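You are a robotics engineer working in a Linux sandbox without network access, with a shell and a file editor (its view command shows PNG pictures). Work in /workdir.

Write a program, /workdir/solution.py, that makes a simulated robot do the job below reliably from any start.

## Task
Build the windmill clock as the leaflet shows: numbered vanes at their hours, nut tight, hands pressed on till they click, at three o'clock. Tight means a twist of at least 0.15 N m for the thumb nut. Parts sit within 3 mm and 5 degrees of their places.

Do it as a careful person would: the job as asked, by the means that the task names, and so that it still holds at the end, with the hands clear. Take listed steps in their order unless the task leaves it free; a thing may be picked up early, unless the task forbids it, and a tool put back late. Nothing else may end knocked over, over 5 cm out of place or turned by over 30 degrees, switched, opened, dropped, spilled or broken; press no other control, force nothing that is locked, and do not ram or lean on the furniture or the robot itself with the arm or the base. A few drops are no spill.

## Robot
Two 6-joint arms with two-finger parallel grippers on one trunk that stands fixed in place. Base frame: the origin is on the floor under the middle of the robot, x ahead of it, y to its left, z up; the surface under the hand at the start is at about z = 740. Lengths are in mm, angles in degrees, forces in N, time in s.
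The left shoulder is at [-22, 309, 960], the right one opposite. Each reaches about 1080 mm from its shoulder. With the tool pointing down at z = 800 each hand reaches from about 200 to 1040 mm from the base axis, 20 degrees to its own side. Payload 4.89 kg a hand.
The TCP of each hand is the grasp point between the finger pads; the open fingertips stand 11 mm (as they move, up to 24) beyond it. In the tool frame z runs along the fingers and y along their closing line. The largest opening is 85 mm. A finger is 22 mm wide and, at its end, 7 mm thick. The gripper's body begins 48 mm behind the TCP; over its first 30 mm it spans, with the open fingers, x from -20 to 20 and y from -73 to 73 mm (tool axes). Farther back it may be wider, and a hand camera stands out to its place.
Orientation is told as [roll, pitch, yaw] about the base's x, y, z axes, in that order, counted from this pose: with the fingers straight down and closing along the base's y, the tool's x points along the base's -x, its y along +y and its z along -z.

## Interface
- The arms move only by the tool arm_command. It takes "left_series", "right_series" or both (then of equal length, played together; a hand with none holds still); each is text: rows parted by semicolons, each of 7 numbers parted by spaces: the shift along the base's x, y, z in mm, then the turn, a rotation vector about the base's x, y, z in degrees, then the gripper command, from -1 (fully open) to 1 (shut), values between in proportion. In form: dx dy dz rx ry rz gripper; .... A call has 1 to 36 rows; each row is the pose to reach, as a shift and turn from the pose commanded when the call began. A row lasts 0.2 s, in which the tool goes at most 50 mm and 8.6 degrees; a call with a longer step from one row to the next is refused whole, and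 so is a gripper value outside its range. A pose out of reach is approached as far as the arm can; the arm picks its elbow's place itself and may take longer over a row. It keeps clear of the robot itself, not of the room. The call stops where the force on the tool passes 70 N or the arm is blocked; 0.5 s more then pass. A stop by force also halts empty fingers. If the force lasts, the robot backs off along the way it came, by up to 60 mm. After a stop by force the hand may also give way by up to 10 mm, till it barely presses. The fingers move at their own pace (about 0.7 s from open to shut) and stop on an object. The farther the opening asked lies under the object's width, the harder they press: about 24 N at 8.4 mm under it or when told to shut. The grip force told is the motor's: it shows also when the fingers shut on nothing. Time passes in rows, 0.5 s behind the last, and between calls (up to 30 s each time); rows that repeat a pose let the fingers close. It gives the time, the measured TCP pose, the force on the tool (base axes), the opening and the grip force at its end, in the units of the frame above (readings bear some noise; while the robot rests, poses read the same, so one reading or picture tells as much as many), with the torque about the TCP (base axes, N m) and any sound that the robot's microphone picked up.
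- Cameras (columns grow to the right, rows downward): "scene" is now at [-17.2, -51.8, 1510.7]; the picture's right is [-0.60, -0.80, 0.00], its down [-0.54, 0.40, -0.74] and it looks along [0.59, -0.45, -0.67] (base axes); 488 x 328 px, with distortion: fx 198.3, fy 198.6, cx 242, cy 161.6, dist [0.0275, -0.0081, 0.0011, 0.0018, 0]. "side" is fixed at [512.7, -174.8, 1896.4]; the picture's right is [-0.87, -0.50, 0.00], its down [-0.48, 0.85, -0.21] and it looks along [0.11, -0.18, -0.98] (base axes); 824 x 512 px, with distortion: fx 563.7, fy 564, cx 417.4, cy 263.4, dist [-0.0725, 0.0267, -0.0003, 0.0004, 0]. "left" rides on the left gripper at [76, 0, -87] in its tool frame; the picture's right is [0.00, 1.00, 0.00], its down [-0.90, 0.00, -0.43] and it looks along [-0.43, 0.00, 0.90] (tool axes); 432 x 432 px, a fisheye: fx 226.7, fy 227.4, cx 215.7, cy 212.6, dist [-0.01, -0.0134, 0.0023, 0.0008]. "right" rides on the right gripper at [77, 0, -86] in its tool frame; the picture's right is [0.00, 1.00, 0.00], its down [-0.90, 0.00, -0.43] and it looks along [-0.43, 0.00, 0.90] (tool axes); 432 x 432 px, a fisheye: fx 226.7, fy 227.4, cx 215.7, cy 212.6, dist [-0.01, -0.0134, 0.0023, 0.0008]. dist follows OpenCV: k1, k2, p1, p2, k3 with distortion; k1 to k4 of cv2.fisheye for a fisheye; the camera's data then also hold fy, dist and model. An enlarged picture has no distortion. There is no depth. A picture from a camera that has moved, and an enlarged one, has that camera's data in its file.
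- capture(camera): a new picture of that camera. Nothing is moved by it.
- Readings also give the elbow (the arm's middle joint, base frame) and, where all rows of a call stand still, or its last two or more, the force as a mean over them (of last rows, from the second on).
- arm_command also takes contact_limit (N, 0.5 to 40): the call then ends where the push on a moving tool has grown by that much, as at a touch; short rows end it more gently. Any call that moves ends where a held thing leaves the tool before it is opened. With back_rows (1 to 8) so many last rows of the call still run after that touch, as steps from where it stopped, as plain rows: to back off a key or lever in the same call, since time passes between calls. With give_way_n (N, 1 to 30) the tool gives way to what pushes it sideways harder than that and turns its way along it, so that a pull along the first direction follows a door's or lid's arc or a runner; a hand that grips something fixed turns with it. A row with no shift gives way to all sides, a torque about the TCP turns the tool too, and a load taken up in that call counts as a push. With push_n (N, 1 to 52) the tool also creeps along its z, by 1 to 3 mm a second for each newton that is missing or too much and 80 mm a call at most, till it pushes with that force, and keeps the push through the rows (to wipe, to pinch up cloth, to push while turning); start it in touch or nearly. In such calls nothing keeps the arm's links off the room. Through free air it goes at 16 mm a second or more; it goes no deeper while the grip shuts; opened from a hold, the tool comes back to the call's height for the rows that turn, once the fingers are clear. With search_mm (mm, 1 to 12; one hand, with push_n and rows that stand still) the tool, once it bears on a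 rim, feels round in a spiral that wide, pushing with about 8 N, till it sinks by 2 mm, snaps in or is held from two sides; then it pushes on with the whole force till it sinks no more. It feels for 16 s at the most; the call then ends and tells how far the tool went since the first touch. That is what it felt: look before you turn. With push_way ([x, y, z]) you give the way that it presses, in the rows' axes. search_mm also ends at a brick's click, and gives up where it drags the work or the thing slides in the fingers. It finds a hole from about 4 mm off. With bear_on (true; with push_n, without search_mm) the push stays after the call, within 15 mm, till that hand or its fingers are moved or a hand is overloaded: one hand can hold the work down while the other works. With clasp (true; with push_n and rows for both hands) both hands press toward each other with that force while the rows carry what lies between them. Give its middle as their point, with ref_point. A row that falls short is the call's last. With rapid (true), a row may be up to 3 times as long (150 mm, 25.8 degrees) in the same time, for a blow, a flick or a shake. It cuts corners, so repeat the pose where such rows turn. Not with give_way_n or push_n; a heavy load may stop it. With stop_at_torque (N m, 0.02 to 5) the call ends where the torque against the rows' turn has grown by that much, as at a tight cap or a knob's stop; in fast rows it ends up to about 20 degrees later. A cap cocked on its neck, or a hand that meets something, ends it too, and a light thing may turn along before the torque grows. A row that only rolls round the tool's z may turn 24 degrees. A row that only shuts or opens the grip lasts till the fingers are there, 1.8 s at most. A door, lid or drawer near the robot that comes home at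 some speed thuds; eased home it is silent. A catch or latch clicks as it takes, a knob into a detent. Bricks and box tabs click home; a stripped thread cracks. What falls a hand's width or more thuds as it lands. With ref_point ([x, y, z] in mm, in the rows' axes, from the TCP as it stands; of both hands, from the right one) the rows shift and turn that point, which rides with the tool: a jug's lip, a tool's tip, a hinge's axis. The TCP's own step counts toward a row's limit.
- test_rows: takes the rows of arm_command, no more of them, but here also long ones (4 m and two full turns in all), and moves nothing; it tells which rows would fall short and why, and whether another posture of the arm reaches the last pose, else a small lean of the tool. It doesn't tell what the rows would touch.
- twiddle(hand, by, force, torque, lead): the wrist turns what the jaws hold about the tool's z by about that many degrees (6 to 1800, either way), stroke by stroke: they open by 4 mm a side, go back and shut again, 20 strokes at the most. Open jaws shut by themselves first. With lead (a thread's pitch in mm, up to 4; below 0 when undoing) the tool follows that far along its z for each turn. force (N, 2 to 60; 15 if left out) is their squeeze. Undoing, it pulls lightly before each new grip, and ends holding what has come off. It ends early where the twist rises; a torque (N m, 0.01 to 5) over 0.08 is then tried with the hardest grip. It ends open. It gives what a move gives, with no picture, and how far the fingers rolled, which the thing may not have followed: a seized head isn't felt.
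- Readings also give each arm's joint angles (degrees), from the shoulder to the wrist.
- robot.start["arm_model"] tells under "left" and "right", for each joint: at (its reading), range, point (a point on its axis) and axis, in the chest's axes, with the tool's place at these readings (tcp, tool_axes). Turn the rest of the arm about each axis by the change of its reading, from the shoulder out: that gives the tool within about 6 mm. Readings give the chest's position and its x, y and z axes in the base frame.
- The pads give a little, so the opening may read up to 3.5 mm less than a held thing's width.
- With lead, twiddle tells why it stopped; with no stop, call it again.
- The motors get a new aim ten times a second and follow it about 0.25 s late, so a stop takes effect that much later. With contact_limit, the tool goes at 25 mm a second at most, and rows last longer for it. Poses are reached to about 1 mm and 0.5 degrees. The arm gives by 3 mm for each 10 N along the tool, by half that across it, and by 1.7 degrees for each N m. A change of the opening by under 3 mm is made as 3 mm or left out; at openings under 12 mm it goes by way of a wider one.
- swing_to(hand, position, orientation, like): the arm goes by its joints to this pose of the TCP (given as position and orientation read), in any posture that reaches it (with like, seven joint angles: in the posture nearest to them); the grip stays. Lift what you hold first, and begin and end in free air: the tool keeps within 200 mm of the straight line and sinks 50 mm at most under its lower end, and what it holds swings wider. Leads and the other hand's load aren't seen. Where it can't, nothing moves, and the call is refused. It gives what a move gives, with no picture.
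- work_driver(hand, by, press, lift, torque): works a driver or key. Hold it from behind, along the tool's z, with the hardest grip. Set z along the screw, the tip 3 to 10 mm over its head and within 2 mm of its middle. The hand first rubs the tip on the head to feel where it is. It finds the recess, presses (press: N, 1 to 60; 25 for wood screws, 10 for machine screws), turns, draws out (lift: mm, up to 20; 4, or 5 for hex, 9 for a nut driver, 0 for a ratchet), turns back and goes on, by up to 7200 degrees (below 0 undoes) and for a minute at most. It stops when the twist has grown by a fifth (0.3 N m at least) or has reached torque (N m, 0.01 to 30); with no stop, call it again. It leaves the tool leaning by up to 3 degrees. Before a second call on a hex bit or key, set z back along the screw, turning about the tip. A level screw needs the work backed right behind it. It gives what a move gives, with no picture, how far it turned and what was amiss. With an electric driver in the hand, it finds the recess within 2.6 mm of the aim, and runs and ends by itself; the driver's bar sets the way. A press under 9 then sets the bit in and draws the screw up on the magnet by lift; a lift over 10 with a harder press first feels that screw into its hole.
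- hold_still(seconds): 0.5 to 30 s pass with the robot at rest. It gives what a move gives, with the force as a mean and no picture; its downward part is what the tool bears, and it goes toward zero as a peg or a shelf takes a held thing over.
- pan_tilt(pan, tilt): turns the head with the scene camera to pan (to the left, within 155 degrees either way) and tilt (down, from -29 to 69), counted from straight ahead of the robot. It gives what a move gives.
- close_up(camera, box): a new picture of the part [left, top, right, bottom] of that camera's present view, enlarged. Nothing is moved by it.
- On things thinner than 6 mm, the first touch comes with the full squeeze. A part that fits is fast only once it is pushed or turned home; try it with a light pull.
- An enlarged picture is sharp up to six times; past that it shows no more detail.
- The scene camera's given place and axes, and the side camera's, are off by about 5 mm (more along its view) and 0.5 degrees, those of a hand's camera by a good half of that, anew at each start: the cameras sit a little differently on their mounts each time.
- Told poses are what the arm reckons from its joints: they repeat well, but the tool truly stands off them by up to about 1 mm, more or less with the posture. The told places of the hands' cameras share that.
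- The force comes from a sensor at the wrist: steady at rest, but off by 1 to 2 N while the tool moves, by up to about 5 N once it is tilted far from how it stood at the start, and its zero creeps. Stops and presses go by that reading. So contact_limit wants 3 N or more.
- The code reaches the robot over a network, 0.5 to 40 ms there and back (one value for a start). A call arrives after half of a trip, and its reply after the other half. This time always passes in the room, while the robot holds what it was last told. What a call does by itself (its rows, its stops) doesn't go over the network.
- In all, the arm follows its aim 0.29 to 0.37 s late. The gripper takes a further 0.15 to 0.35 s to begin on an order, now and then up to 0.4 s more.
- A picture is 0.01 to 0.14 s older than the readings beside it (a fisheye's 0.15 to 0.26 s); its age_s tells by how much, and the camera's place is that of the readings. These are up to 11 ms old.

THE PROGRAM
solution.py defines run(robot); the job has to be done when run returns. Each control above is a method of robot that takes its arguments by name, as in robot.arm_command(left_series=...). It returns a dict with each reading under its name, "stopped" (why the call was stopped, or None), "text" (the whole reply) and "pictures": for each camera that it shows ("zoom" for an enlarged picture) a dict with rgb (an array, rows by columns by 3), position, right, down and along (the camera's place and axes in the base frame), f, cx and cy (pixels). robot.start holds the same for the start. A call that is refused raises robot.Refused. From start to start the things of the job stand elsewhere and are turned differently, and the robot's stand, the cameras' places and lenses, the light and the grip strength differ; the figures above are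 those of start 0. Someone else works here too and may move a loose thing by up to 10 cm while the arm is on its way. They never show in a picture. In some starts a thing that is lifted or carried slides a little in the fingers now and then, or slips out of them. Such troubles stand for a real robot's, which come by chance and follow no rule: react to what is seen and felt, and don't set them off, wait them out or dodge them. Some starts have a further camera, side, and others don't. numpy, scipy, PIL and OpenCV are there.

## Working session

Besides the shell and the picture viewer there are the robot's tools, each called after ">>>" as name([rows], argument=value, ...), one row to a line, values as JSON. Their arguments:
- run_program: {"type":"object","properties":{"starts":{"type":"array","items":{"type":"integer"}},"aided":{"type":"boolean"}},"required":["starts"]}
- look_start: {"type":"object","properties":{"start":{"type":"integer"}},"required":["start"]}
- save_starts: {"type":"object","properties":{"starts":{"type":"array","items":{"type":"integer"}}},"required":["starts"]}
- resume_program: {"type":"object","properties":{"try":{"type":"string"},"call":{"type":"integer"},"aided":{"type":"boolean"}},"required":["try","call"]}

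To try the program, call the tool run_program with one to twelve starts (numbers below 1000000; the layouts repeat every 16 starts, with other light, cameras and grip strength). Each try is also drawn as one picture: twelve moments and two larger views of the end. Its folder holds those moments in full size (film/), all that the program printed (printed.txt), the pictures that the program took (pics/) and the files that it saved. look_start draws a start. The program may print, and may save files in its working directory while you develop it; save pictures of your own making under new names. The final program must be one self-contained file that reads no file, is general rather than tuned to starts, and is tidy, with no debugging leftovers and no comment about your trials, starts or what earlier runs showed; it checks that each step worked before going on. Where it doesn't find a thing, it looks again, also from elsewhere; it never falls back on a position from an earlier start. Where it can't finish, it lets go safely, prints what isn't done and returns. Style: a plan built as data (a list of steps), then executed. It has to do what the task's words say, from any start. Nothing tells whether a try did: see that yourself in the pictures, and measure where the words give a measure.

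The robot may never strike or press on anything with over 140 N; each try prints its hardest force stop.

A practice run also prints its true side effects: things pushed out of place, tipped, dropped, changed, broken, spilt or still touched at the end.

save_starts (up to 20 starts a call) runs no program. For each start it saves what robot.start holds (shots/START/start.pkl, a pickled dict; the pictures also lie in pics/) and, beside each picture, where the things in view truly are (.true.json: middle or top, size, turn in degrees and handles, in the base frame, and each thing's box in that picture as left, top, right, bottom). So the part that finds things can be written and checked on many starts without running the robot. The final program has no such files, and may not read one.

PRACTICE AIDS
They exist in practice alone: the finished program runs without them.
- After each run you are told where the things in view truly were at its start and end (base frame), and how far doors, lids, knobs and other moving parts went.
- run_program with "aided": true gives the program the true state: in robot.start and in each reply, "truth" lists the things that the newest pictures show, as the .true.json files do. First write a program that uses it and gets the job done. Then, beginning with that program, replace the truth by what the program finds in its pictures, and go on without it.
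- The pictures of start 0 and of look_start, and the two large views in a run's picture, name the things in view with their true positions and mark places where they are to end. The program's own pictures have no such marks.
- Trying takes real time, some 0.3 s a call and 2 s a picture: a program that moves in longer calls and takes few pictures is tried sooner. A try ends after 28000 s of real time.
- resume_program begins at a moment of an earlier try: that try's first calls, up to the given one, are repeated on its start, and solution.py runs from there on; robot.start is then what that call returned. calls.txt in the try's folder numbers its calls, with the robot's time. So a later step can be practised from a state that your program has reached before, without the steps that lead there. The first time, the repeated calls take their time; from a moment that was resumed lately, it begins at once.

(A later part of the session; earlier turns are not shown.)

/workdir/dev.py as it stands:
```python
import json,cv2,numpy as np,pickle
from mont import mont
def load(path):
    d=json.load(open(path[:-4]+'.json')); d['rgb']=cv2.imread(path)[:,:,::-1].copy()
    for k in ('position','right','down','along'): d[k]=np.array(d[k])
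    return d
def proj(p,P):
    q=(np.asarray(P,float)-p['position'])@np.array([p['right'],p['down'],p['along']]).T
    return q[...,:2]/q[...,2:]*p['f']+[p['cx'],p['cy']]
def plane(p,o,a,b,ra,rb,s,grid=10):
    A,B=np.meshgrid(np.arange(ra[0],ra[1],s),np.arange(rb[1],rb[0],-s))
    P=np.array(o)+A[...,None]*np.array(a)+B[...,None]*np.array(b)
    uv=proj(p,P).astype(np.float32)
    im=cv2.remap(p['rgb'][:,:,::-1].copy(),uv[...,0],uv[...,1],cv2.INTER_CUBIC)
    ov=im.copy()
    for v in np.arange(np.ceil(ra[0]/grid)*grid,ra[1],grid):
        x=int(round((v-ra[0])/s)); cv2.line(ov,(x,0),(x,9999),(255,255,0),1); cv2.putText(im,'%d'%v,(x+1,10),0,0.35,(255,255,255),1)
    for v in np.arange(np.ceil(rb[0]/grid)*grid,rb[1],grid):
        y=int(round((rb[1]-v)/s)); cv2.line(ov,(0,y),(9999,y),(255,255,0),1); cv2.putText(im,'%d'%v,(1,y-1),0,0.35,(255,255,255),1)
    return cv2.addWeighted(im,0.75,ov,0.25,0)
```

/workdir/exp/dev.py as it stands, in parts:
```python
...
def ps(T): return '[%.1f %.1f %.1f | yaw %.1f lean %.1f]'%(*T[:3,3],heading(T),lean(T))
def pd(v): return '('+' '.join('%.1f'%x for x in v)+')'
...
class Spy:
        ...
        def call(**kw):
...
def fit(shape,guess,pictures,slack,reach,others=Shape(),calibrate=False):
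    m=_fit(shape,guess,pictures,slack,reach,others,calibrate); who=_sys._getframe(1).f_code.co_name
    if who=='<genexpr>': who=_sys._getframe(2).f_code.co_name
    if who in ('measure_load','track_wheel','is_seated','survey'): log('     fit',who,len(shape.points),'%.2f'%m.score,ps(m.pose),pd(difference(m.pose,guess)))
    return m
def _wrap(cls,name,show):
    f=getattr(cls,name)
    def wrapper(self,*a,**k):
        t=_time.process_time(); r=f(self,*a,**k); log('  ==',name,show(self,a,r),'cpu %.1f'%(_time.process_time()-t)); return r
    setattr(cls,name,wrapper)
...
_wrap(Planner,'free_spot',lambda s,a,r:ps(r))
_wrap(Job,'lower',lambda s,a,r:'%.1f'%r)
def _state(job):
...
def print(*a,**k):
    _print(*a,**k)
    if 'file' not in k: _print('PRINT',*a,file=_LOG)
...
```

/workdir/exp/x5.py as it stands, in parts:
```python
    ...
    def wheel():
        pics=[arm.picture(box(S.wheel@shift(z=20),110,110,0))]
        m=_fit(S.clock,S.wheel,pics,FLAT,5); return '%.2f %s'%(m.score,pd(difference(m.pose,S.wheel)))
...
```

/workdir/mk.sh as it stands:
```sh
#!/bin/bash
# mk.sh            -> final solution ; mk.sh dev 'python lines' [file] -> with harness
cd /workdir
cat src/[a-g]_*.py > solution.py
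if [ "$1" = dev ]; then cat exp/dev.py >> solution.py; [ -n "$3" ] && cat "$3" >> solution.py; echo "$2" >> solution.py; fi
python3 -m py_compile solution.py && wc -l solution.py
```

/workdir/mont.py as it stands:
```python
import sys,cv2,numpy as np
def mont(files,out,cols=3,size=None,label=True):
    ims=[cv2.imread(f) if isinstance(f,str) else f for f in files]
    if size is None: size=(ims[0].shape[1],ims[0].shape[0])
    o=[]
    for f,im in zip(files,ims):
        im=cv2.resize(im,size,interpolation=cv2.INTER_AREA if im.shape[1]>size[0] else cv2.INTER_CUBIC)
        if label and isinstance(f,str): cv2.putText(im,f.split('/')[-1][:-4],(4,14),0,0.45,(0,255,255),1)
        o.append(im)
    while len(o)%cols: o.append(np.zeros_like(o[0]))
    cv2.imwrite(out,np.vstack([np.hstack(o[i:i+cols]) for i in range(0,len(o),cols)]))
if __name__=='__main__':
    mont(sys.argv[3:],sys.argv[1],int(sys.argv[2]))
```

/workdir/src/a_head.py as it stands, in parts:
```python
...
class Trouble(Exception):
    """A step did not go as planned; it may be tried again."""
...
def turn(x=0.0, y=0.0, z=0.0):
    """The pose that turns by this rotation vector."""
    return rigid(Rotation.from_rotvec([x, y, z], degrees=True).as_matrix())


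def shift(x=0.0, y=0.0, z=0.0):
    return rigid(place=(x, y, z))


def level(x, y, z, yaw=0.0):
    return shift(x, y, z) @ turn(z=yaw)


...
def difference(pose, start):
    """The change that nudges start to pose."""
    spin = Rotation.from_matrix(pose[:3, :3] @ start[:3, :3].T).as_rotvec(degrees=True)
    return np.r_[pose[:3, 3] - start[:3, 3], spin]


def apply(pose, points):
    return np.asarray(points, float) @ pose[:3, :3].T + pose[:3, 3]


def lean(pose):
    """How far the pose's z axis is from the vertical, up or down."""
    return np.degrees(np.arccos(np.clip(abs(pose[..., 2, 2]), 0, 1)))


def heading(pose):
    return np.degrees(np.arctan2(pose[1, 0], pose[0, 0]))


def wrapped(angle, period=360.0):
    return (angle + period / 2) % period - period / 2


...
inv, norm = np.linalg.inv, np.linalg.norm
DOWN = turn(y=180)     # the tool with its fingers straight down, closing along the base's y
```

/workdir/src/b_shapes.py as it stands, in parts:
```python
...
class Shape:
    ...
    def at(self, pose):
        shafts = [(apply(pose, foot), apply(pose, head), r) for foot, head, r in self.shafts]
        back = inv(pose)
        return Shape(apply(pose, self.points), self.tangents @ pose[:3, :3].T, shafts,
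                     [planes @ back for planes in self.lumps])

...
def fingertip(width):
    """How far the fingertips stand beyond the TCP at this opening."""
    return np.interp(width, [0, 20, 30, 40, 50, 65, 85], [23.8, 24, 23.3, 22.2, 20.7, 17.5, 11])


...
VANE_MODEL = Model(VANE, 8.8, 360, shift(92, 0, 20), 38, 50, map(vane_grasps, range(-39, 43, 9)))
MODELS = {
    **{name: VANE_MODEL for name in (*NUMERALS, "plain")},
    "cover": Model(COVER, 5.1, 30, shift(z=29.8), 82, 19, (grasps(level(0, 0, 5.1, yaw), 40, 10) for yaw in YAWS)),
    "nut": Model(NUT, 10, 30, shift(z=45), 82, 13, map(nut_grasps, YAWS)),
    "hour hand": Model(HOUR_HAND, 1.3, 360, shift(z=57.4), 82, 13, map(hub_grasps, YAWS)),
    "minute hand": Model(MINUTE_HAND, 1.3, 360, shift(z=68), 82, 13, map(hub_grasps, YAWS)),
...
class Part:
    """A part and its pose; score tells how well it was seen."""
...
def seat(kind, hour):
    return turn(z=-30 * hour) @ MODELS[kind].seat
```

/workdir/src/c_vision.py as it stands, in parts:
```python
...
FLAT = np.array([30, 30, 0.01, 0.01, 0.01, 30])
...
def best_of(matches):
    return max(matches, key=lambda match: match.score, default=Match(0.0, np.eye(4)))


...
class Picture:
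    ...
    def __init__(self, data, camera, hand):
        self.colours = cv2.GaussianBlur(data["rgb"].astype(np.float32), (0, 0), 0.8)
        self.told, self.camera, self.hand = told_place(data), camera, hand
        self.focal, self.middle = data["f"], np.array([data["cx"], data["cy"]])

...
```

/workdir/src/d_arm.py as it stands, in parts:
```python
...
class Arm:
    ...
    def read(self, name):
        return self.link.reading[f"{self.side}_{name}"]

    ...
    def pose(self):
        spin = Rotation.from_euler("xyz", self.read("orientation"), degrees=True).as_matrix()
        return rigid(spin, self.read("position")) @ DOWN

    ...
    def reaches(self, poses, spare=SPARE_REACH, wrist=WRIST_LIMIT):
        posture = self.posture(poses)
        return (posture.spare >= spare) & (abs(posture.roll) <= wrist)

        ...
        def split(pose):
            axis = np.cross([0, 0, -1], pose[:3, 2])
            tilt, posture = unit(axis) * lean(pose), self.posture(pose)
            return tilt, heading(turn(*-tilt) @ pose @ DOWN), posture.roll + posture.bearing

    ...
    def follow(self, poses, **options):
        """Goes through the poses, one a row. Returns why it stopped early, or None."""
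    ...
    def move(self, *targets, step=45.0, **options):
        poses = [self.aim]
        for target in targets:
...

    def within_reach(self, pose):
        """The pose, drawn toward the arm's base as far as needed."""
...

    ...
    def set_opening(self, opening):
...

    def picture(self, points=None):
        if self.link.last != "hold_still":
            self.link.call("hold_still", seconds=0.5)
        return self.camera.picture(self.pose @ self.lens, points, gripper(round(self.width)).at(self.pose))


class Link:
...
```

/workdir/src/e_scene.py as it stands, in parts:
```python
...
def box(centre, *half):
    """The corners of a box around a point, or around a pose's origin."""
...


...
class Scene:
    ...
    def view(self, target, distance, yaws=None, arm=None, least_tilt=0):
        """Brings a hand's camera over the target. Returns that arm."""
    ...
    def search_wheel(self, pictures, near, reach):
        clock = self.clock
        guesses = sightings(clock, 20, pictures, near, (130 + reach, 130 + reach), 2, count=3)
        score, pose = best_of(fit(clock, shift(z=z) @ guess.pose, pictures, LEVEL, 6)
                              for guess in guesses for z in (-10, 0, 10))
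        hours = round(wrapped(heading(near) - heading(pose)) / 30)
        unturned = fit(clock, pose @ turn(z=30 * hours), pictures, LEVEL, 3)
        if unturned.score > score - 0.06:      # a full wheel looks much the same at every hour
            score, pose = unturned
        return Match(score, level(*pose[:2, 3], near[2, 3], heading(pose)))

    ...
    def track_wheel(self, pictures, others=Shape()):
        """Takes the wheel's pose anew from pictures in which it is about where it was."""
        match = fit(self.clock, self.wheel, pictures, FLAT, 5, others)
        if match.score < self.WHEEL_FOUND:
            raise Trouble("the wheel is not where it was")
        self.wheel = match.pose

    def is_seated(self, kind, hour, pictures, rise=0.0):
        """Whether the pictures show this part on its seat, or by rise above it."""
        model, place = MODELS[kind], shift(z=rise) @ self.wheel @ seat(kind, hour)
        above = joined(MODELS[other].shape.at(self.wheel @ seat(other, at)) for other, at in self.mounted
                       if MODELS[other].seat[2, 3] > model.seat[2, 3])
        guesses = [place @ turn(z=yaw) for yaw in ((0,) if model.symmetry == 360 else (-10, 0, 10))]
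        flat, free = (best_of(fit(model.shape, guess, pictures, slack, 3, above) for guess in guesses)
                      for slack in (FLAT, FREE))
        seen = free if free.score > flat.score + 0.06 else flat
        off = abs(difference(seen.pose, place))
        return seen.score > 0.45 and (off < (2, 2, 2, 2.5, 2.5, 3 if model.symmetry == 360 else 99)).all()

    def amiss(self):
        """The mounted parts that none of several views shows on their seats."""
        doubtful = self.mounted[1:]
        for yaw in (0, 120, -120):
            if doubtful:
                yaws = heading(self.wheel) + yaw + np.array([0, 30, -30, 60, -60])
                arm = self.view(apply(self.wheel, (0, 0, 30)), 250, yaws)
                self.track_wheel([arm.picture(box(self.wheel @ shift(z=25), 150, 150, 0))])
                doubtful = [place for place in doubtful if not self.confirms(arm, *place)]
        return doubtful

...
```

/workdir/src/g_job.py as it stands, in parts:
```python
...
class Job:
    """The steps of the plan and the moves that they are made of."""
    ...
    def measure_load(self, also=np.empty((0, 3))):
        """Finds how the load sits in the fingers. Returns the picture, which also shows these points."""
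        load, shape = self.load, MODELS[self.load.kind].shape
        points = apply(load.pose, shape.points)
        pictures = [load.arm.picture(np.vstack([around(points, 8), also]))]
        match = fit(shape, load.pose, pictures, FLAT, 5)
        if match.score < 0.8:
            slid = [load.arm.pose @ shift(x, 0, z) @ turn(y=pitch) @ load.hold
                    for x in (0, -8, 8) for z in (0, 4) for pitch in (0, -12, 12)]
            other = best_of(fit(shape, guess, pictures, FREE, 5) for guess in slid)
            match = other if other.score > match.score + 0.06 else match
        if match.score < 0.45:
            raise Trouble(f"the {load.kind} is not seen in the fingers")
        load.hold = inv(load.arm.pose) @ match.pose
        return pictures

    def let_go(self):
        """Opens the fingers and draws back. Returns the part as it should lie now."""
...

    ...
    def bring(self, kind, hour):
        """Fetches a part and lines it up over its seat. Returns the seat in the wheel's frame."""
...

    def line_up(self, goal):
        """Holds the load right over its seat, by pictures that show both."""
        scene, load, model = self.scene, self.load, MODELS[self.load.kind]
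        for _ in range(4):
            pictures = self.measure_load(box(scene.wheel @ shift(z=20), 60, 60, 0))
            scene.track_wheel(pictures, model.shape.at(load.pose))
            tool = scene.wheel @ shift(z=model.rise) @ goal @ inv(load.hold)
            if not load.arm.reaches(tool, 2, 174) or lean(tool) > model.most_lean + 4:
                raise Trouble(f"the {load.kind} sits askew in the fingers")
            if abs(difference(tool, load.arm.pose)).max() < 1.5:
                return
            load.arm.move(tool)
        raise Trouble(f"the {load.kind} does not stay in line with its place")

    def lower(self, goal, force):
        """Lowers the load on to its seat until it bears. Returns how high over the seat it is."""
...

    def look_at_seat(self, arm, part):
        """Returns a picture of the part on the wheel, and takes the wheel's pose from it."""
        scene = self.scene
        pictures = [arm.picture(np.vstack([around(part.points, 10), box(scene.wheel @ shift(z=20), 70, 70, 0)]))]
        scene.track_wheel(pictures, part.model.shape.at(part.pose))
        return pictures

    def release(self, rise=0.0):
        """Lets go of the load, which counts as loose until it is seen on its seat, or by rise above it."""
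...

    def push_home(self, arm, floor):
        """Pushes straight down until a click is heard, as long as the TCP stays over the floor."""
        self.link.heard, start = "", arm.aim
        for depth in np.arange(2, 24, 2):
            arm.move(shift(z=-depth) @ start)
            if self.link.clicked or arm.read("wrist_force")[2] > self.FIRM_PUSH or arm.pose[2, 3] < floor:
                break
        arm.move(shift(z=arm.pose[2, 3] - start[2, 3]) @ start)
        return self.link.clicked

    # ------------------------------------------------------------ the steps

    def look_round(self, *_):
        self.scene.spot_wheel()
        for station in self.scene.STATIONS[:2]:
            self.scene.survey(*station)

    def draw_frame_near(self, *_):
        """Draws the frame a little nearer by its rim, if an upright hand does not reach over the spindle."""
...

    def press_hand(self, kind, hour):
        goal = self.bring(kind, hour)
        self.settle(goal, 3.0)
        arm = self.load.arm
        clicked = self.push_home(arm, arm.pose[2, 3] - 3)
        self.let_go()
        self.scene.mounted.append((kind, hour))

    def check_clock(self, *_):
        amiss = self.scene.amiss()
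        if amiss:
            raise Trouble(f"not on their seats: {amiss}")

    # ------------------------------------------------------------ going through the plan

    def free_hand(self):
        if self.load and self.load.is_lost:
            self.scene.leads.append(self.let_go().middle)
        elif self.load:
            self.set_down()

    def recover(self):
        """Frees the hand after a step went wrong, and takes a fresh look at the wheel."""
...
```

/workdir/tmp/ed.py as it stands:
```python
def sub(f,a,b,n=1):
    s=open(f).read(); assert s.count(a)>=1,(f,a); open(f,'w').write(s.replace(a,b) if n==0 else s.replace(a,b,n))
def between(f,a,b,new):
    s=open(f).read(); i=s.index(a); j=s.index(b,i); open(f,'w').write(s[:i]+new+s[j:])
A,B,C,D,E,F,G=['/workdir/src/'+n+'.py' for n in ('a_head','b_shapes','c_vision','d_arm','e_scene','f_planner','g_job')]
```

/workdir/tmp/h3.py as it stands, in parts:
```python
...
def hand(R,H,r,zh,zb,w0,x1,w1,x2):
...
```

```bash
cd /workdir && python3 - <<'E'
exec(open('/workdir/tmp/ed.py').read())
sub(C,'self.focal, self.middle = data["f"], np.array([data["cx"], data["cy"]])','self.focal, self.middle = data["f"], np.array([data["cx"], data["cy"]]) - 0.25     # to pixel centres')
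sub(E,'seen = free if free.score > flat.score + 0.06 else flat','seen = free if free.score > flat.score + 0.15 else flat')
sub(E,'arm = self.view(apply(self.wheel, (0, 0, 30)), 250, yaws)','arm = self.view(apply(self.wheel, (0, 0, 30)), 250, yaws, least_tilt=20 * (yaw == 0))')
sub(G,'''            match = other if other.score > match.score + 0.06 else match''','''            match = other if other.score > match.score + 0.1 else match''')
E
cat > exp/x6.py <<'E'
def EXPERIMENT(job):
    S=job.scene; L=job.link
    def rel():
        load=job.load; pics=job.measure_load(box(S.wheel@shift(z=20),60,60,0)); S.track_wheel(pics,MODELS[load.kind].shape.at(load.pose))
        return pd(difference(load.pose,S.wheel@seat(load.kind,load.hour)))
    for kind,hour,off in (('hour hand',3,(0,2.8)),('minute hand',12,(2.6,0))):
        goal=job.bring(kind,hour); arm=job.load.arm
        arm.move(shift(*off)@arm.aim)
        h=job.lower(shift(*off)@goal,9); print(kind,'lower',round(h,1),rel())
        before=arm.aim
        arm.follow([arm.aim],push_n=9,push_way=[0,0,-1],search_mm=4); print(L.reading['text'][-700:]); print('aim',ps(before),ps(arm.aim),'pose',ps(arm.pose))
        arm.aim=arm.pose; arm.move(arm.aim); print('still',ps(arm.pose),arm.read('wrist_force'),rel())
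        if kind=='hour hand':
            print('click',job.push_home(arm,arm.pose[2,3]-9),rel())
            hub=S.wheel@seat(kind,hour); c=hub[:3,3]
            for a in (8,-8):
                arm.move(shift(*c)@turn(z=a)@shift(*-c)@arm.aim); print('turned',a,arm.read('torque'),L.heard,rel(),ps(S.wheel))
            job.let_go(); S.mounted.append((kind,hour))
        else:
            part=job.let_go(); print('seated',S.is_seated(kind,hour,job.look_at_seat(arm,part)))
            arm.set_opening(8); top=S.wheel@seat(kind,hour)@shift(z=9.6)
            tool=level(*top[:3,3],heading(arm.aim@DOWN))@DOWN@shift(z=-fingertip(8))
            arm.move(shift(z=6)@tool); arm.move(shift(z=-2)@tool,step=3,contact_limit=4); print('touch',arm.pose[2,3]-tool[2,3],arm.width)
            print('click',job.push_home(arm,arm.pose[2,3]-3),arm.pose[2,3]-tool[2,3]); arm.move(shift(z=30)@arm.aim)
            S.mounted.append((kind,hour))
    print(S.amiss())
E
./mk.sh dev 'RESUME=("028_start2",378)' exp/x6.py
```

```text
1673 solution.py
```

>>> resume_program(try="runs/028_start2", call=378)

```text
start 2: the program ran to its end; ended at 701 s after 28 calls; force stops 0; side effects: clock hour is still touched; picture: runs/029_start2/film.png
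truly, at the start (base frame, mm): plain vane middle [700.0, -180.0, 753.0], turned -90.0 degrees; plain vane middle [700.0, 250.0, 753.0], turned -90.0 degrees; number three vane middle [860.0, 316.0, 754.0], turned 90.0 degrees; plain vane middle [700.0, -312.0, 753.0], turned -90.0 degrees; plain vane middle [700.0, 316.0, 753.0], turned 90.0 degrees; number six vane middle [700.0, -246.0, 754.0], turned 90.0 degrees; plain vane middle [700.0, 448.0, 753.0], turned 90.0 degrees; plain vane middle [860.0, 250.0, 753.0], turned -90.0 degrees; number nine vane middle [700.0, 382.0, 754.0], turned -90.0 degrees; plain vane middle [860.0, 382.0, 753.0], turned -90.0 degrees; plain vane middle [970.0, 510.0, 748.0], turned -159.0 degrees; hub cover middle [844.0, -214.0, 757.0], turned -179.0 degrees; thumb nut middle [699.0, -411.0, 754.0], turned 28.0 degrees; hour hand middle [838.0, -315.0, 754.0], turned 0.0 degrees; minute hand middle [894.0, -428.0, 745.0], turned -95.0 degrees; clock frame middle [802.0, 35.0, 787.0], turned -90.0 degrees
truly, at the end (base frame, mm): plain vane middle [869.0, -3.0, 773.0], turned -114.0 degrees; plain vane middle [747.0, -48.0, 773.0], turned 155.0 degrees; number three vane middle [793.0, -56.0, 774.0], turned -175.0 degrees; plain vane middle [823.0, 119.0, 773.0], turned -25.0 degrees; plain vane middle [710.0, -17.0, 773.0], turned 125.0 degrees; number six vane middle [693.0, 27.0, 774.0], turned 95.0 degrees; plain vane middle [702.0, 74.0, 773.0], turned 66.0 degrees; plain vane middle [839.0, -40.0, 773.0], turned -144.0 degrees; number nine vane middle [777.0, 127.0, 774.0], turned 5.0 degrees; plain vane middle [732.0, 110.0, 773.0], turned 36.0 degrees; plain vane middle [860.0, 89.0, 773.0], turned -54.0 degrees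; hub cover middle [785.0, 36.0, 786.0], turned -148.0 degrees; thumb nut middle [785.0, 36.0, 799.0], turned 10.0 degrees; hour hand middle [789.0, 3.0, 811.0], turned -84.0 degrees; minute hand middle [894.0, -428.0, 745.0], turned -95.0 degrees; clock frame middle [802.0, 37.0, 787.0], turned -85.0 degrees
hour hand lower 18.2 (0.2 3.2 18.2 0.0 -0.3 0.6)
sition: [785.3, 35.4, 833.0]
right_orientation: [0.3, 0.1, -90.0]
right_wrist_force: [-0.5, -0.3, 1.5]
right_mean force: [-1.22, -0.33, 6.86]
right_torque: [-0.03, -0.07, -0.02]
right_width: 17.2
right_grasp_force: 43.1
right_joint angles: [23.1, 59.4, 0.0, 45.6, 105.4, 90.0, 113.1]
right_elbow: [394.1, -270.0, 1176.0]
right joints allow a turn about the tool's z of: [60.0, -280.0]
the right tool went since the first touch: [0.6, -3.7, -17.4]
chest position: [-0.1, 0.0, 959.9]
chest axes: [[1.0, 0.0, 0.0], [0.0, 1.0, 0.0], [0.0, 0.0, 1.0]]
head pan, tilt: [-5.3, 33.9]
stopped in row 2 (right hand): it sank and bears again, or is held from two sides; the commanded pose is now the measured one
aim [784.5 38.8 850.1 | yaw 89.7 lean 0.3] [785.3 35.4 833.0 | yaw 90.0 lean 0.3] pose [785.3 35.4 833.0 | yaw 90.0 lean 0.3]
still [785.3 35.4 833.0 | yaw 90.0 lean 0.3] [-0.5, -0.2, 1.2] (0.3 -0.6 1.0 0.3 -0.1 0.6)
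click True (0.3 -0.8 -0.2 0.4 -0.1 0.3)
ne 1663, in EXPERIMENT
    arm.move(shift(*c)@turn(z=a)@shift(*-c)@arm.aim); print('turned',a,arm.read('torque'),L.heard,rel(),ps(S.wheel))
                                                                                                  ~~~^^
  File "solution.py", line 1650, in rel
    load=job.load; pics=job.measure_load(box(S.wheel@shift(z=20),60,60,0)); S.track_wheel(pics,MODELS[load.kind].shape.at(load.pose))
                                                                            ~~~~~~~~~~~~~^^^^^^^^^^^^^^^^^^^^^^^^^^^^^^^^^^^^^^^^^^^^
  File "solution.py", line 880, in track_wheel
    raise Trouble("the wheel is not where it was")
<run_path>.Trouble: the wheel is not where it was

reached step 17 of 20 calls 406 t 701.0 real 766
```

```bash
cd /workdir && python3 - <<'E'
s=open('exp/x6.py').read()
s=s.replace("for a in (8,-8):","for a in ():").replace("print(L.reading['text'][-700:]); ","print(L.reading['stopped'],L.reading['text'].split('first touch')[-1][:30]); ").replace("(0,2.8)","(0,-2.8)")
open('exp/x6.py','w').write(s)
E
./mk.sh dev 'RESUME=("028_start2",378)' exp/x6.py
```

```text
1673 solution.py
```

>>> resume_program(try="runs/028_start2", call=378)

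```text
start 2: the program ran to its end; ended at 703 s after 17 calls; force stops 0; side effects: clock hour is still touched; picture: runs/030_start2/film.png
truly, at the start (base frame, mm): plain vane middle [700.0, -180.0, 753.0], turned -90.0 degrees; plain vane middle [700.0, 250.0, 753.0], turned -90.0 degrees; number three vane middle [860.0, 316.0, 754.0], turned 90.0 degrees; plain vane middle [700.0, -312.0, 753.0], turned -90.0 degrees; plain vane middle [700.0, 316.0, 753.0], turned 90.0 degrees; number six vane middle [700.0, -246.0, 754.0], turned 90.0 degrees; plain vane middle [700.0, 448.0, 753.0], turned 90.0 degrees; plain vane middle [860.0, 250.0, 753.0], turned -90.0 degrees; number nine vane middle [700.0, 382.0, 754.0], turned -90.0 degrees; plain vane middle [860.0, 382.0, 753.0], turned -90.0 degrees; plain vane middle [970.0, 510.0, 748.0], turned -159.0 degrees; hub cover middle [844.0, -214.0, 757.0], turned -179.0 degrees; thumb nut middle [699.0, -411.0, 754.0], turned 28.0 degrees; hour hand middle [838.0, -315.0, 754.0], turned 0.0 degrees; minute hand middle [894.0, -428.0, 745.0], turned -95.0 degrees; clock frame middle [802.0, 35.0, 787.0], turned -90.0 degrees
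truly, at the end (base frame, mm): plain vane middle [862.0, -17.0, 773.0], turned -123.0 degrees; plain vane middle [733.0, -42.0, 773.0], turned 146.0 degrees; number three vane middle [778.0, -58.0, 774.0], turned 176.0 degrees; plain vane middle [836.0, 110.0, 773.0], turned -34.0 degrees; plain vane middle [702.0, -6.0, 773.0], turned 116.0 degrees; number six vane middle [693.0, 41.0, 774.0], turned 86.0 degrees; plain vane middle [709.0, 86.0, 773.0], turned 56.0 degrees; plain vane middle [826.0, -49.0, 773.0], turned -154.0 degrees; number nine vane middle [792.0, 126.0, 774.0], turned -4.0 degrees; plain vane middle [744.0, 116.0, 773.0], turned 26.0 degrees; plain vane middle [868.0, 75.0, 773.0], turned -63.0 degrees; hub cover middle [785.0, 34.0, 786.0], turned -157.0 degrees; thumb nut middle [785.0, 34.0, 799.0], turned 0.0 degrees; hour hand middle [784.0, 2.0, 812.0], turned -91.0 degrees; minute hand middle [894.0, -428.0, 745.0], turned -95.0 degrees; clock frame middle [802.0, 33.0, 787.0], turned -94.0 degrees
hour hand lower 1.1 (0.4 -0.9 1.1 0.0 -0.1 0.3)
None : [0.0, 0.6, -0.4]
chest posit
aim [784.5 33.3 830.4 | yaw 89.1 lean 0.3] [784.5 33.3 830.4 | yaw 89.1 lean 0.3] pose [784.9 34.6 832.4 | yaw 88.6 lean 0.6]
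  File "solution.py", line 1658, in EXPERIMENT
    arm.aim=arm.pose; arm.move(arm.aim); print('still',ps(arm.pose),arm.read('wrist_force'),rel())
                                                                                            ~~~^^
  File "solution.py", line 1650, in rel
    load=job.load; pics=job.measure_load(box(S.wheel@shift(z=20),60,60,0)); S.track_wheel(pics,MODELS[load.kind].shape.at(load.pose))
                                                                            ~~~~~~~~~~~~~^^^^^^^^^^^^^^^^^^^^^^^^^^^^^^^^^^^^^^^^^^^^
  File "solution.py", line 880, in track_wheel
    raise Trouble("the wheel is not where it was")
<run_path>.Trouble: the wheel is not where it was

reached step 17 of 20 calls 395 t 703.0 real 132
```

```bash
cd /workdir && cut -c1-330 runs/030_start2/log.txt | sed -n 12,32p; grep -h -o "STOP stopped.*" runs/0*/log.txt | sed 's/row [0-9]*/row N/' | sort | uniq -c
```

```text
#388 t680/28 arm_ r EXPERIMENT<run  (785.1 32.0 856.2) (0.2 -0.3 -90.2) w 17.2 F (-0.4 0.3 0.2) Mz -0.01  
#389 t683/38 arm_ r lower<EXPERIMENT {'contact_limit': 9} (784.9 34.0 833.0) (0.3 -0.2 -90.7) w 17.2 F (-1.2 -0.4 5.7) Mz -0.01  
  == lower 1.1 cpu 0.0
#391 pic right measure_load<rel
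     fit measure_load 215 0.69 [785.1 32.5 807.6 | yaw -90.3 lean 0.1] (-0.3 0.2 -0.0 0.0 -0.0 0.1)
     fit track_wheel 5032 0.69 [784.7 33.3 749.1 | yaw -0.6 lean 0.0] (-0.3 -1.0 0.0 -0.0 -0.0 -0.0)
PRINT hour hand lower 1.1 (0.4 -0.9 1.1 0.0 -0.1 0.3)
#392 t701/124 arm_ r EXPERIMENT<run {'push_n': 9, 'push_way': [0, 0, -1], 'search_mm': 4} (784.9 34.6 832.4) (0.4 -0.4 -91.4) w 17.2 F (-0.5 -0.5 8.4) Mz 0.03  
   text: the right tool went since the first touch: [0.0, 0.6, -0.4]
PRINT None : [0.0, 0.6, -0.4]
chest posit
PRINT aim [784.5 33.3 830.4 | yaw 89.1 lean 0.3] [784.5 33.3 830.4 | yaw 89.1 lean 0.3] pose [784.9 34.6 832.4 | yaw 88.6 lean 0.6]
#393 t702/128 arm_ r EXPERIMENT<run  (784.8 34.6 832.4) (0.4 -0.4 -91.5) w 17.2 F (0.1 -0.7 8.0) Mz -0.02  
#395 pic right measure_load<rel
     fit measure_load 215 0.65 [785.1 32.5 807.0 | yaw -91.5 lean 0.3] (0.1 -0.5 -0.0 0.0 0.0 -0.4)
     fit track_wheel 5032 0.34 [784.9 33.5 749.1 | yaw -1.3 lean 0.0] (0.2 0.1 0.0 0.0 0.0 -0.7)
PRINT   File "solution.py", line 1658, in EXPERIMENT
    arm.aim=arm.pose; arm.move(arm.aim); print('still',ps(arm.pose),arm.read('wrist_force'),rel())
                                                                                            ~~~^^
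  File "solution.py", line 1650, in rel
    load=job.load; pics=job.measure_load(box(S.wheel@shift(z=20),60,60,0)); S.track_wheel(pics,MODELS[load.kind].shape.at(load.pose))
      1 STOP stopped in row N (left hand): the force on the tool changed by as much as was asked; the commanded pose now lies on the row's line, as far along as t
      2 STOP stopped in row N (left hand): the force on the tool changed by as much as was asked; the commanded pose now lies on the row's line, as far along as th
      4 STOP stopped in row N (left hand): the held thing left the tool; the commanded pose is now the measured one
      1 STOP stopped in row N (right hand): it sank and bears again, or is held from two sides; the commanded pose is now the measured one
      1 STOP stopped in row N (right hand): the arm was blocked (forearm on something outside); the commanded pose is now the measured one
     15 STOP stopped in row N (right hand): the force on the tool changed by as much as was asked; the commanded pose now lies on the row's line, as far along as 
      8 STOP stopped in row N (right hand): the force on the tool changed by as much as was asked; the commanded pose now lies on the row's line, as far along as t
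      5 STOP stopped in row N (right hand): the held thing left the tool; the commanded pose is now the measured one
      2 STOP stopped in row N (right hand): the torque grew by the amount asked; the commanded pose is now the measured one
```

```bash
cd /workdir && python3 - <<'E'
exec(open('/workdir/tmp/ed.py').read())
sub(D,'''            self.link.call("hold_still", seconds=0.5)
''','''            self.link.call("hold_still", seconds=0.5)
            if norm(difference(self.pose, self.aim)[:3]) > 1.5 + 0.55 * norm(self.read("wrist_force")):
                self.aim = self.pose       # at rest and unloaded, the tool stands where it is aimed
''')
sub(E,'''        match = fit(self.clock, self.wheel, pictures, FLAT, 5, others)
        if match.score < self.WHEEL_FOUND:''','''        clock = self.clock
        match = fit(clock, self.wheel, pictures, FLAT, 5, others)
        if match.score < self.FOUND:
            turned = (fit(clock, self.wheel @ turn(z=yaw), pictures, FLAT, 5, others) for yaw in (-8, -4, 4, 8))
            match = best_of([match, *turned])
        if match.score < self.WHEEL_FOUND:''')
between(G,'''    def line_up(self, goal):''','''    def look_at_seat''','''    def measure_both(self):
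        """Takes the poses of the load and of the wheel under it from one picture."""
        pictures = self.measure_load(box(self.scene.wheel @ shift(z=20), 60, 60, 0))
        self.scene.track_wheel(pictures, MODELS[self.load.kind].shape.at(self.load.pose))

    def line_up(self, goal):
        """Holds the load right over its seat."""
        load, model = self.load, MODELS[self.load.kind]
        for _ in range(4):
            self.measure_both()
            tool = self.scene.wheel @ shift(z=model.rise) @ goal @ inv(load.hold)
            if not load.arm.reaches(tool, 2, 174) or lean(tool) > model.most_lean + 4:
                raise Trouble(f"the {load.kind} sits askew in the fingers")
            if abs(difference(tool, load.arm.pose)).max() < 1.5:
                return
            load.arm.move(tool)
        raise Trouble(f"the {load.kind} does not stay in line with its place")

    def settle(self, goal, leeway):
        """Lowers the load to within the leeway of its seat.

        Where it catches, it is lowered once more; a round part then feels for the spindle.
        Failing that, it is lifted and lined up anew.
        """
        load, arm, model = self.load, self.load.arm, MODELS[self.load.kind]
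        for _ in range(3):
            seated = self.scene.wheel @ goal
            tool = seated @ inv(load.hold)
            for feel in (False, False, model is not VANE_MODEL):
                if feel:
                    arm.follow([arm.aim], push_n=9, push_way=[0, 0, -1], search_mm=3)
                else:
                    arm.move(shift(z=arm.pose[2, 3] - tool[2, 3] - 1) @ tool, shift(z=-1.5) @ tool,
                             step=3, contact_limit=9)
                if load.is_lost:
                    raise Trouble(f"the {load.kind} slipped out of the fingers")
                if load.pose[2, 3] - seated[2, 3] < leeway:
                    return
            arm.move(shift(z=model.rise) @ tool)
            self.line_up(goal)
        raise Trouble(f"the {load.kind} does not go down on its place")

''')
between(G,'''    def push_home(self''','''    # ------------------------------------------------------------ the steps''','''    def point(self, goal):
        """Turns the clock hand that rests on the spindle until it points at its hour."""
        load = self.load
        for _ in range(4):
            self.measure_both()
            off, hub = wrapped(heading(self.scene.wheel @ goal) - heading(load.pose)), load.pose[:3, 3]
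            if abs(off) < 1.2 or self.link.clicked:
                return
            load.arm.move(shift(*hub) @ turn(z=off) @ shift(*-hub) @ load.arm.aim)
        raise Trouble(f"the {load.kind} does not point at its hour")

    def push_home(self, arm):
        """Pushes straight down, harder and harder, until a click is heard or something gives."""
        start, floor = arm.aim, arm.pose[2, 3] - 3.5
        for depth in np.arange(2, 24, 2):
            if not self.link.clicked and arm.read("wrist_force")[2] < self.FIRM_PUSH and arm.pose[2, 3] > floor:
                arm.move(shift(z=-depth) @ start)
        arm.move(shift(z=arm.pose[2, 3] - start[2, 3]) @ start)

    def press_hub(self, arm, hand):
        """Presses a clock hand home with a fingertip on either side of the spindle."""
        arm.opening = 8
        tool = level(*hand.pose[:3, 3], heading(arm.aim @ DOWN)) @ shift(z=9.5 + fingertip(8)) @ DOWN
        arm.move(shift(z=20) @ tool)
        arm.move(shift(z=-2) @ tool, step=3, contact_limit=4)
        self.push_home(arm)
        arm.move(arm.within_reach(shift(z=self.STANDOFF) @ tool))

''')
between(G,'''    def press_hand(self''','''    def check_clock''','''    def press_hand(self, kind, hour):
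        """A hand that has clicked is fast: from then on it is never lifted again."""
        goal = self.bring(kind, hour)
        arm, self.link.heard = self.load.arm, ""
        try:
            self.settle(goal, 3.0)
            self.point(goal)
            self.push_home(arm)
        except Trouble:
            if not self.link.clicked:
                raise
        if not self.link.clicked:
            self.release()
            self.press_hub(arm, Part(kind, self.scene.wheel @ goal))
        if not self.link.clicked:
            self.scene.loose.append(Part(kind, self.scene.wheel @ goal))
            raise Trouble(f"the {kind} did not click")
        if self.load:
            self.let_go()
        self.scene.mounted.append((kind, hour))

''')
s=open('exp/dev.py').read()
s=s.replace("_wrap(Job,'lower',lambda s,a,r:'%.1f'%r)","_wrap(Job,'settle',lambda s,a,r:'%.1f'%(s.load.pose[2,3]-(s.scene.wheel@a[0])[2,3]))\n_wrap(Job,'point',lambda s,a,r:pd(difference(s.load.pose,s.scene.wheel@a[0])))")
open('exp/dev.py','w').write(s)
E
cat > exp/x6.py <<'E'
_lu=Job.line_up; _ph=Job.push_home
def line_up(self,goal):
    _lu(self,goal)
    self.load.hold=inv(self.load.arm.pose)@shift(*((-3,-1) if self.load.kind=='hour hand' else (0,-3)))@self.load.pose@turn(z=6)
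Job.line_up=line_up
def push_home(self,arm):
    if self.load is None: _ph(self,arm)
Job.push_home=push_home
E
./mk.sh dev 'RESUME=("028_start2",378)' exp/x6.py
```

```text
1702 solution.py
```

>>> resume_program(try="runs/028_start2", call=378)

```text
start 2: the program ran to its end; ended at 799 s after 88 calls; force stops 0; side effects: none; picture: runs/031_start2/film.png
truly, at the start (base frame, mm): plain vane middle [700.0, -180.0, 753.0], turned -90.0 degrees; plain vane middle [700.0, 250.0, 753.0], turned -90.0 degrees; number three vane middle [860.0, 316.0, 754.0], turned 90.0 degrees; plain vane middle [700.0, -312.0, 753.0], turned -90.0 degrees; plain vane middle [700.0, 316.0, 753.0], turned 90.0 degrees; number six vane middle [700.0, -246.0, 754.0], turned 90.0 degrees; plain vane middle [700.0, 448.0, 753.0], turned 90.0 degrees; plain vane middle [860.0, 250.0, 753.0], turned -90.0 degrees; number nine vane middle [700.0, 382.0, 754.0], turned -90.0 degrees; plain vane middle [860.0, 382.0, 753.0], turned -90.0 degrees; plain vane middle [970.0, 510.0, 748.0], turned -159.0 degrees; hub cover middle [844.0, -214.0, 757.0], turned -179.0 degrees; thumb nut middle [699.0, -411.0, 754.0], turned 28.0 degrees; hour hand middle [838.0, -315.0, 754.0], turned 0.0 degrees; minute hand middle [894.0, -428.0, 745.0], turned -95.0 degrees; clock frame middle [802.0, 35.0, 787.0], turned -90.0 degrees
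truly, at the end (base frame, mm): plain vane middle [865.0, -11.0, 773.0], turned -120.0 degrees; plain vane middle [738.0, -44.0, 773.0], turned 149.0 degrees; number three vane middle [784.0, -57.0, 774.0], turned 180.0 degrees; plain vane middle [831.0, 114.0, 773.0], turned -30.0 degrees; plain vane middle [705.0, -10.0, 773.0], turned 119.0 degrees; number six vane middle [693.0, 36.0, 774.0], turned 90.0 degrees; plain vane middle [706.0, 82.0, 773.0], turned 60.0 degrees; plain vane middle [831.0, -45.0, 773.0], turned -150.0 degrees; number nine vane middle [786.0, 127.0, 774.0], turned 0.0 degrees; plain vane middle [740.0, 115.0, 773.0], turned 30.0 degrees; plain vane middle [865.0, 81.0, 773.0], turned -60.0 degrees; hub cover middle [785.0, 36.0, 786.0], turned -154.0 degrees; thumb nut middle [785.0, 35.0, 799.0], turned 4.0 degrees; hour hand middle [785.0, 3.0, 811.0], turned -91.0 degrees; minute hand middle [868.0, -231.0, 754.0], turned -94.0 degrees
press hand (minute hand at 12): the minute hand slipped or met something on its way
press hand (minute hand at 12): the minute hand lies out of reach
press hand (minute hand at 12): the minute hand lies out of reach
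press hand (minute hand at 12): the minute hand lies out of reach
press hand (minute hand at 12): the minute hand lies out of reach
press hand (minute hand at 12): the minute hand lies out of reach
press hand (minute hand at 12): the minute hand lies out of reach
reached step 18 of 20 calls 466 t 798.9 real 232
```

```bash
cd /workdir && cut -c1-260 runs/031_start2/log.txt | sed -n 12,125p
```

```text
     fit track_wheel 5032 0.71 [784.9 34.4 749.1 | yaw -0.6 lean 0.0] (0.2 -0.0 0.0 0.0 0.0 -0.0)
#388 t681/29 arm_ r settle<press_hand {'contact_limit': 9} (787.6 36.2 850.2) (0.3 0.4 -96.4) w 17.2 F (-0.8 -0.5 1.7) Mz -0.01  STOP stopped in row 7 (right hand): the force on the tool changed by as much as was asked; the commanded pose now lies on the row's
#389 t682/34 arm_ r settle<press_hand {'contact_limit': 9} (787.5 36.2 850.2) (0.3 0.4 -96.4) w 17.2 F (-0.8 -0.1 1.9) Mz -0.01  STOP stopped in row 4 (right hand): the force on the tool changed by as much as was asked; the commanded pose now lies on the row's
#390 t687/50 arm_ r settle<press_hand {'push_n': 9, 'push_way': [0, 0, -1], 'search_mm': 3} (785.3 34.9 833.0) (0.2 0.1 -96.4) w 17.2 F (-1.8 -0.8 6.7) Mz -0.03  STOP stopped in row 2 (right hand): it sank and bears again, or is held from two sides; the comman
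   text: the right tool went since the first touch: [-2.3, -1.3, -17.4]
  == settle 1.2 cpu 0.1
#392 pic right measure_load<measure_both
     fit measure_load 215 0.68 [784.9 34.2 807.7 | yaw -95.6 lean 0.1] (2.4 0.8 -0.0 0.0 -0.0 -5.6)
     fit track_wheel 5032 0.69 [784.8 34.5 749.1 | yaw -0.6 lean 0.0] (-0.1 0.1 0.0 -0.0 0.0 -0.0)
#393 t690/58 arm_ r point<press_hand  (785.2 34.8 833.0) (0.2 0.1 -91.4) w 17.2 F (-0.3 -0.1 0.7) Mz -0.01  
#395 pic right measure_load<measure_both
     fit measure_load 215 0.69 [785.7 34.0 807.7 | yaw -91.1 lean 0.1] (0.8 -0.1 -0.0 0.0 0.0 -0.5)
     fit track_wheel 5032 0.69 [785.3 34.4 749.1 | yaw -0.6 lean 0.0] (0.5 -0.1 0.0 -0.0 0.0 -0.0)
  == point (0.4 -0.4 1.2 0.0 -0.1 -0.5) cpu 0.8
#396 t692/66 arm_ r set_opening<let_go  (785.2 34.8 833.0) (0.2 0.1 -91.4) w 26.0 F (-0.3 -0.2 0.8) Mz -0.02  
#397 t694/67 arm_ r let_go<release  (784.9 34.8 877.8) (0.2 0.1 -91.4) w 26.0 F (-0.3 0.1 0.3) Mz -0.02  
#399 pic right look_at_seat<release
     fit track_wheel 5032 0.73 [785.2 34.6 749.1 | yaw -0.6 lean 0.0] (-0.1 0.2 0.0 -0.0 0.0 0.0)
#400 t696/71 arm_ r press_hub<press_hand  (785.1 34.8 859.9) (0.2 0.1 -91.4) w 8.5 F (-0.6 -0.4 0.9) Mz 0.0  
#401 t699/74 arm_ r press_hub<press_hand {'contact_limit': 4} (785.1 34.9 841.9) (0.2 0.1 -91.4) w 8.5 F (-0.2 -0.1 1.1) Mz -0.03  STOP stopped in row 8 (right hand): the force on the tool changed by as much as was asked; the commanded pose now lies on the row
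#402 t700/77 arm_ r push_home<push_home  (785.2 34.9 841.9) (0.2 0.1 -91.4) w 8.5 F (-0.6 -0.4 4.2) Mz -0.02  
#403 t701/81 arm_ r push_home<push_home  (785.3 35.0 841.8) (0.3 0.1 -91.4) w 8.5 F (-1.2 -0.8 7.9) Mz -0.02  
#404 t702/85 arm_ r push_home<push_home  (785.3 35.0 841.7) (0.3 0.2 -91.4) w 8.5 F (-2.3 -1.3 11.3) Mz -0.02  
#405 t703/88 arm_ r push_home<push_home  (785.3 35.0 841.6) (0.3 0.2 -91.4) w 8.5 F (-3.0 -1.8 15.0) Mz -0.03  
#406 t704/92 arm_ r push_home<push_home  (785.3 34.8 840.6) (0.3 0.1 -91.4) w 8.5 F (-3.5 -2.0 16.6) Mz -0.02 snap 
#407 t705/95 arm_ r push_home<push_home  (785.2 34.9 840.6) (0.2 0.1 -91.4) w 8.5 F (-0.3 0.0 1.4) Mz -0.03  
#408 t706/97 arm_ r press_hub<press_hand  (785.3 34.6 884.7) (0.1 0.1 -91.4) w 8.5 F (-0.4 -0.1 0.1) Mz -0.01  
STEP 18 press hand (minute hand at 12) call 408
  == choose (('minute hand', 12), '[844.2 -425.2 740.8 | yaw -4.7 lean 0.0]', 'right', '[-0.0 -2.0 28.7 | yaw 90.0 lean 12.0]', 25.1, 18, 34, np.True_) cpu 0.0
#409 t709/100 arm_ r approach<take  (844.9 -418.6 813.7) (-0.1 -12.1 -94.5) w 34.5 F (-0.5 -0.1 0.9) Mz 0.0  
#411 pic right examine<approach
  == examine ('minute hand', '[844.5 -425.9 740.1 | yaw -4.7 lean 0.0]', np.float64(0.76), '(0.3 -0.7 -0.7 -0.0 -0.0 -0.0)') cpu 0.3
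#412 t712/103 arm_ r take<bring  (844.8 -422.8 792.9) (-0.1 -12.1 -94.5) w 34.5 F (-0.7 -0.1 0.9) Mz 0.02  
#413 t714/105 arm_ r take<bring {'contact_limit': 7} (844.5 -427.8 768.7) (-0.1 -12.1 -94.5) w 34.5 F (-0.5 0.0 1.1) Mz 0.0  
#414 t715/107 arm_ r set_opening<take  (844.5 -427.8 768.7) (-0.1 -12.1 -94.5) w 17.2 F (-0.5 0.1 0.8) Mz -0.01  
#415 t718/111 arm_ r carry<bring  (812.8 -178.9 822.9) (0.2 -12.0 -92.6) w 0.0 F (-0.6 -0.7 0.2) Mz 0.02  STOP stopped in row 12 (right hand): the held thing left the tool; the commanded pose is now the measured one
PRINT press hand (minute hand at 12): the minute hand slipped or met something on its way
#416 t719/113 arm_ r set_opening<let_go  (812.9 -178.8 822.5) (0.2 -11.9 -92.6) w 26.0 F (-0.6 -0.4 0.7) Mz 0.01  
#417 t720/114 arm_ r let_go<free_hand  (812.9 -169.1 866.9) (0.2 -11.9 -92.6) w 26.0 F (-0.4 -0.1 0.4) Mz -0.02  
#418 t722/116 arm_ r view<find_wheel  (784.2 0.4 958.7) (-0.1 -0.2 -92.5) w 26.0 F (-0.3 -0.2 0.7) Mz -0.03  
#420 pic right find_wheel<recover
  == find_wheel [785.3 34.3 749.1 | yaw -0.5 lean 0.0] cpu 2.6
#421 t729/125 arm_ r view<survey  (746.6 -200.5 1152.3) (3.3 -9.7 -0.4) w 26.0 F (-0.3 0.5 0.2) Mz -0.06  
#423 pic right survey<find
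#424 pic right survey<find
#425 pic right survey<find
#426 pic right survey<find
     fit survey 834 0.86 [785.8 34.1 749.1 | yaw -0.0 lean 0.0] (1.4 -0.4 -0.0 0.0 0.0 0.0)
  == survey ((np.float64(23.45348727847173), np.float64(-213.7410212018119), 0), [('minute hand', '[1019.6 -30.5 744.9 | yaw -107.3 lean 50.9]', np.float64(0.68))]) cpu 1.4
  == choose None cpu 0.0
  == raking ('right', '[1029.3 -65.6 766.6 | yaw 30.0 lean 42.0]', '(-60.6 -35.0 0.0)') cpu 0.1
#427 t736/137 arm_ r rake<approach  (1014.3 -71.9 888.2) (6.5 39.9 -140.1) w 0.0 F (1.2 1.0 0.3) Mz -0.05  
#428 t738/140 arm_ r rake<approach  (1028.9 -65.1 791.5) (0.1 42.0 -149.7) w 0.0 F (0.8 1.4 0.9) Mz -0.06  
#429 t739/142 arm_ r rake<approach {'contact_limit': 5} (1028.5 -65.0 790.0) (0.2 42.2 -149.6) w 0.0 F (0.2 1.5 0.5) Mz -0.09  STOP stopped in row 3 (right hand): the force on the tool changed by as much as was asked; the commanded pose now lies on the row's l
#430 t740/144 arm_ r rake<approach  (1029.1 -65.4 819.7) (0.2 42.2 -149.6) w 0.0 F (1.3 1.4 0.2) Mz -0.09  
#431 t745/150 arm_ r view<survey  (805.4 -102.9 1137.3) (6.5 -9.8 -8.0) w 0.0 F (-0.1 0.3 -0.1) Mz -0.04  
#432 t746/152 arm_ r view<survey  (792.9 -104.7 1151.8) (4.3 -9.0 -0.3) w 0.0 F (0.0 0.4 0.1) Mz -0.02  
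#434 pic right survey<find
#435 pic right survey<find
#436 pic right survey<find
#437 pic right survey<find
     fit survey 834 0.91 [786.0 34.0 749.1 | yaw -0.1 lean 0.0] (1.7 -0.4 -0.0 0.0 0.0 -0.0)
  == survey ((np.float64(67.3286912614616), np.float64(-111.82914007062553), 0), [('minute hand', '[1043.2 10.6 744.7 | yaw -107.6 lean 51.4]', np.float64(0.67))]) cpu 1.3
  == choose None cpu 0.0
  == raking ('right', '[974.3 -69.3 766.6 | yaw 30.0 lean 42.0]', '(60.6 35.0 -0.0)') cpu 0.1
#438 t753/163 arm_ r rake<approach  (964.8 -71.1 888.1) (6.5 40.0 -140.2) w 0.0 F (0.9 1.2 0.6) Mz -0.09  
#439 t754/165 arm_ r rake<approach  (974.2 -69.1 791.2) (0.2 42.0 -149.7) w 0.0 F (1.1 1.3 0.4) Mz -0.09  
#440 t757/168 arm_ r rake<approach {'contact_limit': 5} (974.1 -69.3 766.2) (0.2 42.0 -149.7) w 0.0 F (1.2 1.4 0.6) Mz -0.1  
#441 t760/173 arm_ r rake<approach {'contact_limit': 8} (1034.0 -34.7 766.8) (0.2 42.0 -149.7) w 0.0 F (-0.4 0.8 1.3) Mz -0.07  
#442 t762/175 arm_ r rake<approach  (1034.8 -34.3 796.3) (0.2 42.0 -149.7) w 0.0 F (0.9 1.2 -0.3) Mz -0.08  
#443 t766/180 arm_ r view<survey  (812.9 -64.1 1137.7) (6.4 -9.8 -8.0) w 0.0 F (-0.1 0.2 -0.3) Mz -0.02  
#444 t767/182 arm_ r view<survey  (801.5 -65.8 1151.7) (4.7 -9.0 -0.4) w 0.0 F (-0.4 0.2 0.5) Mz -0.02  
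#446 pic right survey<find
#447 pic right survey<find
#448 pic right survey<find
#449 pic right survey<find
     fit survey 834 0.94 [786.0 34.3 749.1 | yaw -0.1 lean 0.0] (1.7 -0.2 -0.0 0.0 0.0 -0.1)
  == survey ((np.float64(74.34783269662005), np.float64(-70.15766409749827), 0), [('minute hand', '[1059.2 30.8 744.8 | yaw -106.2 lean 49.4]', np.float64(0.68))]) cpu 1.4
  == choose None cpu 0.0
PRINT press hand (minute hand at 12): the minute hand lies out of reach
#450 t772/191 arm_ r view<find_wheel  (811.3 12.3 957.8) (0.2 0.0 -40.4) w 0.0 F (-0.2 -0.4 0.4) Mz -0.02  
#452 pic right find_wheel<recover
  == find_wheel [785.2 34.3 749.1 | yaw -0.6 lean 0.0] cpu 2.6
  == choose None cpu 0.0
PRINT press hand (minute hand at 12): the minute hand lies out of reach
#453 t777/200 arm_ r view<find_wheel  (811.5 12.5 958.2) (0.2 0.0 -40.4) w 0.0 F (-0.5 -0.4 0.3) Mz -0.01  
#455 pic right find_wheel<recover
  == find_wheel [785.2 34.2 749.1 | yaw -0.6 lean 0.0] cpu 2.5
  == choose None cpu 0.0
PRINT press hand (minute hand at 12): the minute hand lies out of reach
#456 t781/207 arm_ r view<find_wheel  (811.5 12.5 958.2) (0.2 0.0 -40.4) w 0.0 F (-0.5 -0.4 0.5) Mz -0.02  
#458 pic right find_wheel<recover
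  == find_wheel [785.2 34.2 749.1 | yaw -0.6 lean 0.0] cpu 2.4
  == choose None cpu 0.0
PRINT press hand (minute hand at 12): the minute hand lies out of reach
#459 t786/215 arm_ r view<find_wheel  (811.5 12.5 958.2) (0.2 0.0 -40.4) w 0.0 F (-0.3 -0.4 0.4) Mz -0.01  
#461 pic right find_wheel<recover
  == find_wheel [785.2 34.2 749.1 | yaw -0.6 lean 0.0] cpu 2.6
  == choose None cpu 0.0
PRINT press hand (minute hand at 12): the minute hand lies out of reach
#462 t791/222 arm_ r view<find_wheel  (811.5 12.4 958.2) (0.2 0.0 -40.4) w 0.0 F (-0.3 -0.4 0.4) Mz -0.01  
#464 pic right find_wheel<recover
  == find_wheel [785.2 34.2 749.1 | yaw -0.6 lean 0.0] cpu 2.4
  == choose None cpu 0.0
PRINT press hand (minute hand at 12): the minute hand lies out of reach
END 18 call 464
#465 t798/231 arm_ r park<withdraw  (439.1 -356.8 1029.9) (0.0 0.1 -0.1) w 0.0 F (-0.5 -0.1 0.3) Mz -0.03  
#466 t799/233 arm_ l park<withdraw  (438.9 356.7 1029.7) (-0.2 0.0 -0.2) w 49.2 F (0.2 0.2 -0.1) Mz 0.0  
PRINT reached step 18 of 20 calls 466 t 798.9 real 232
```

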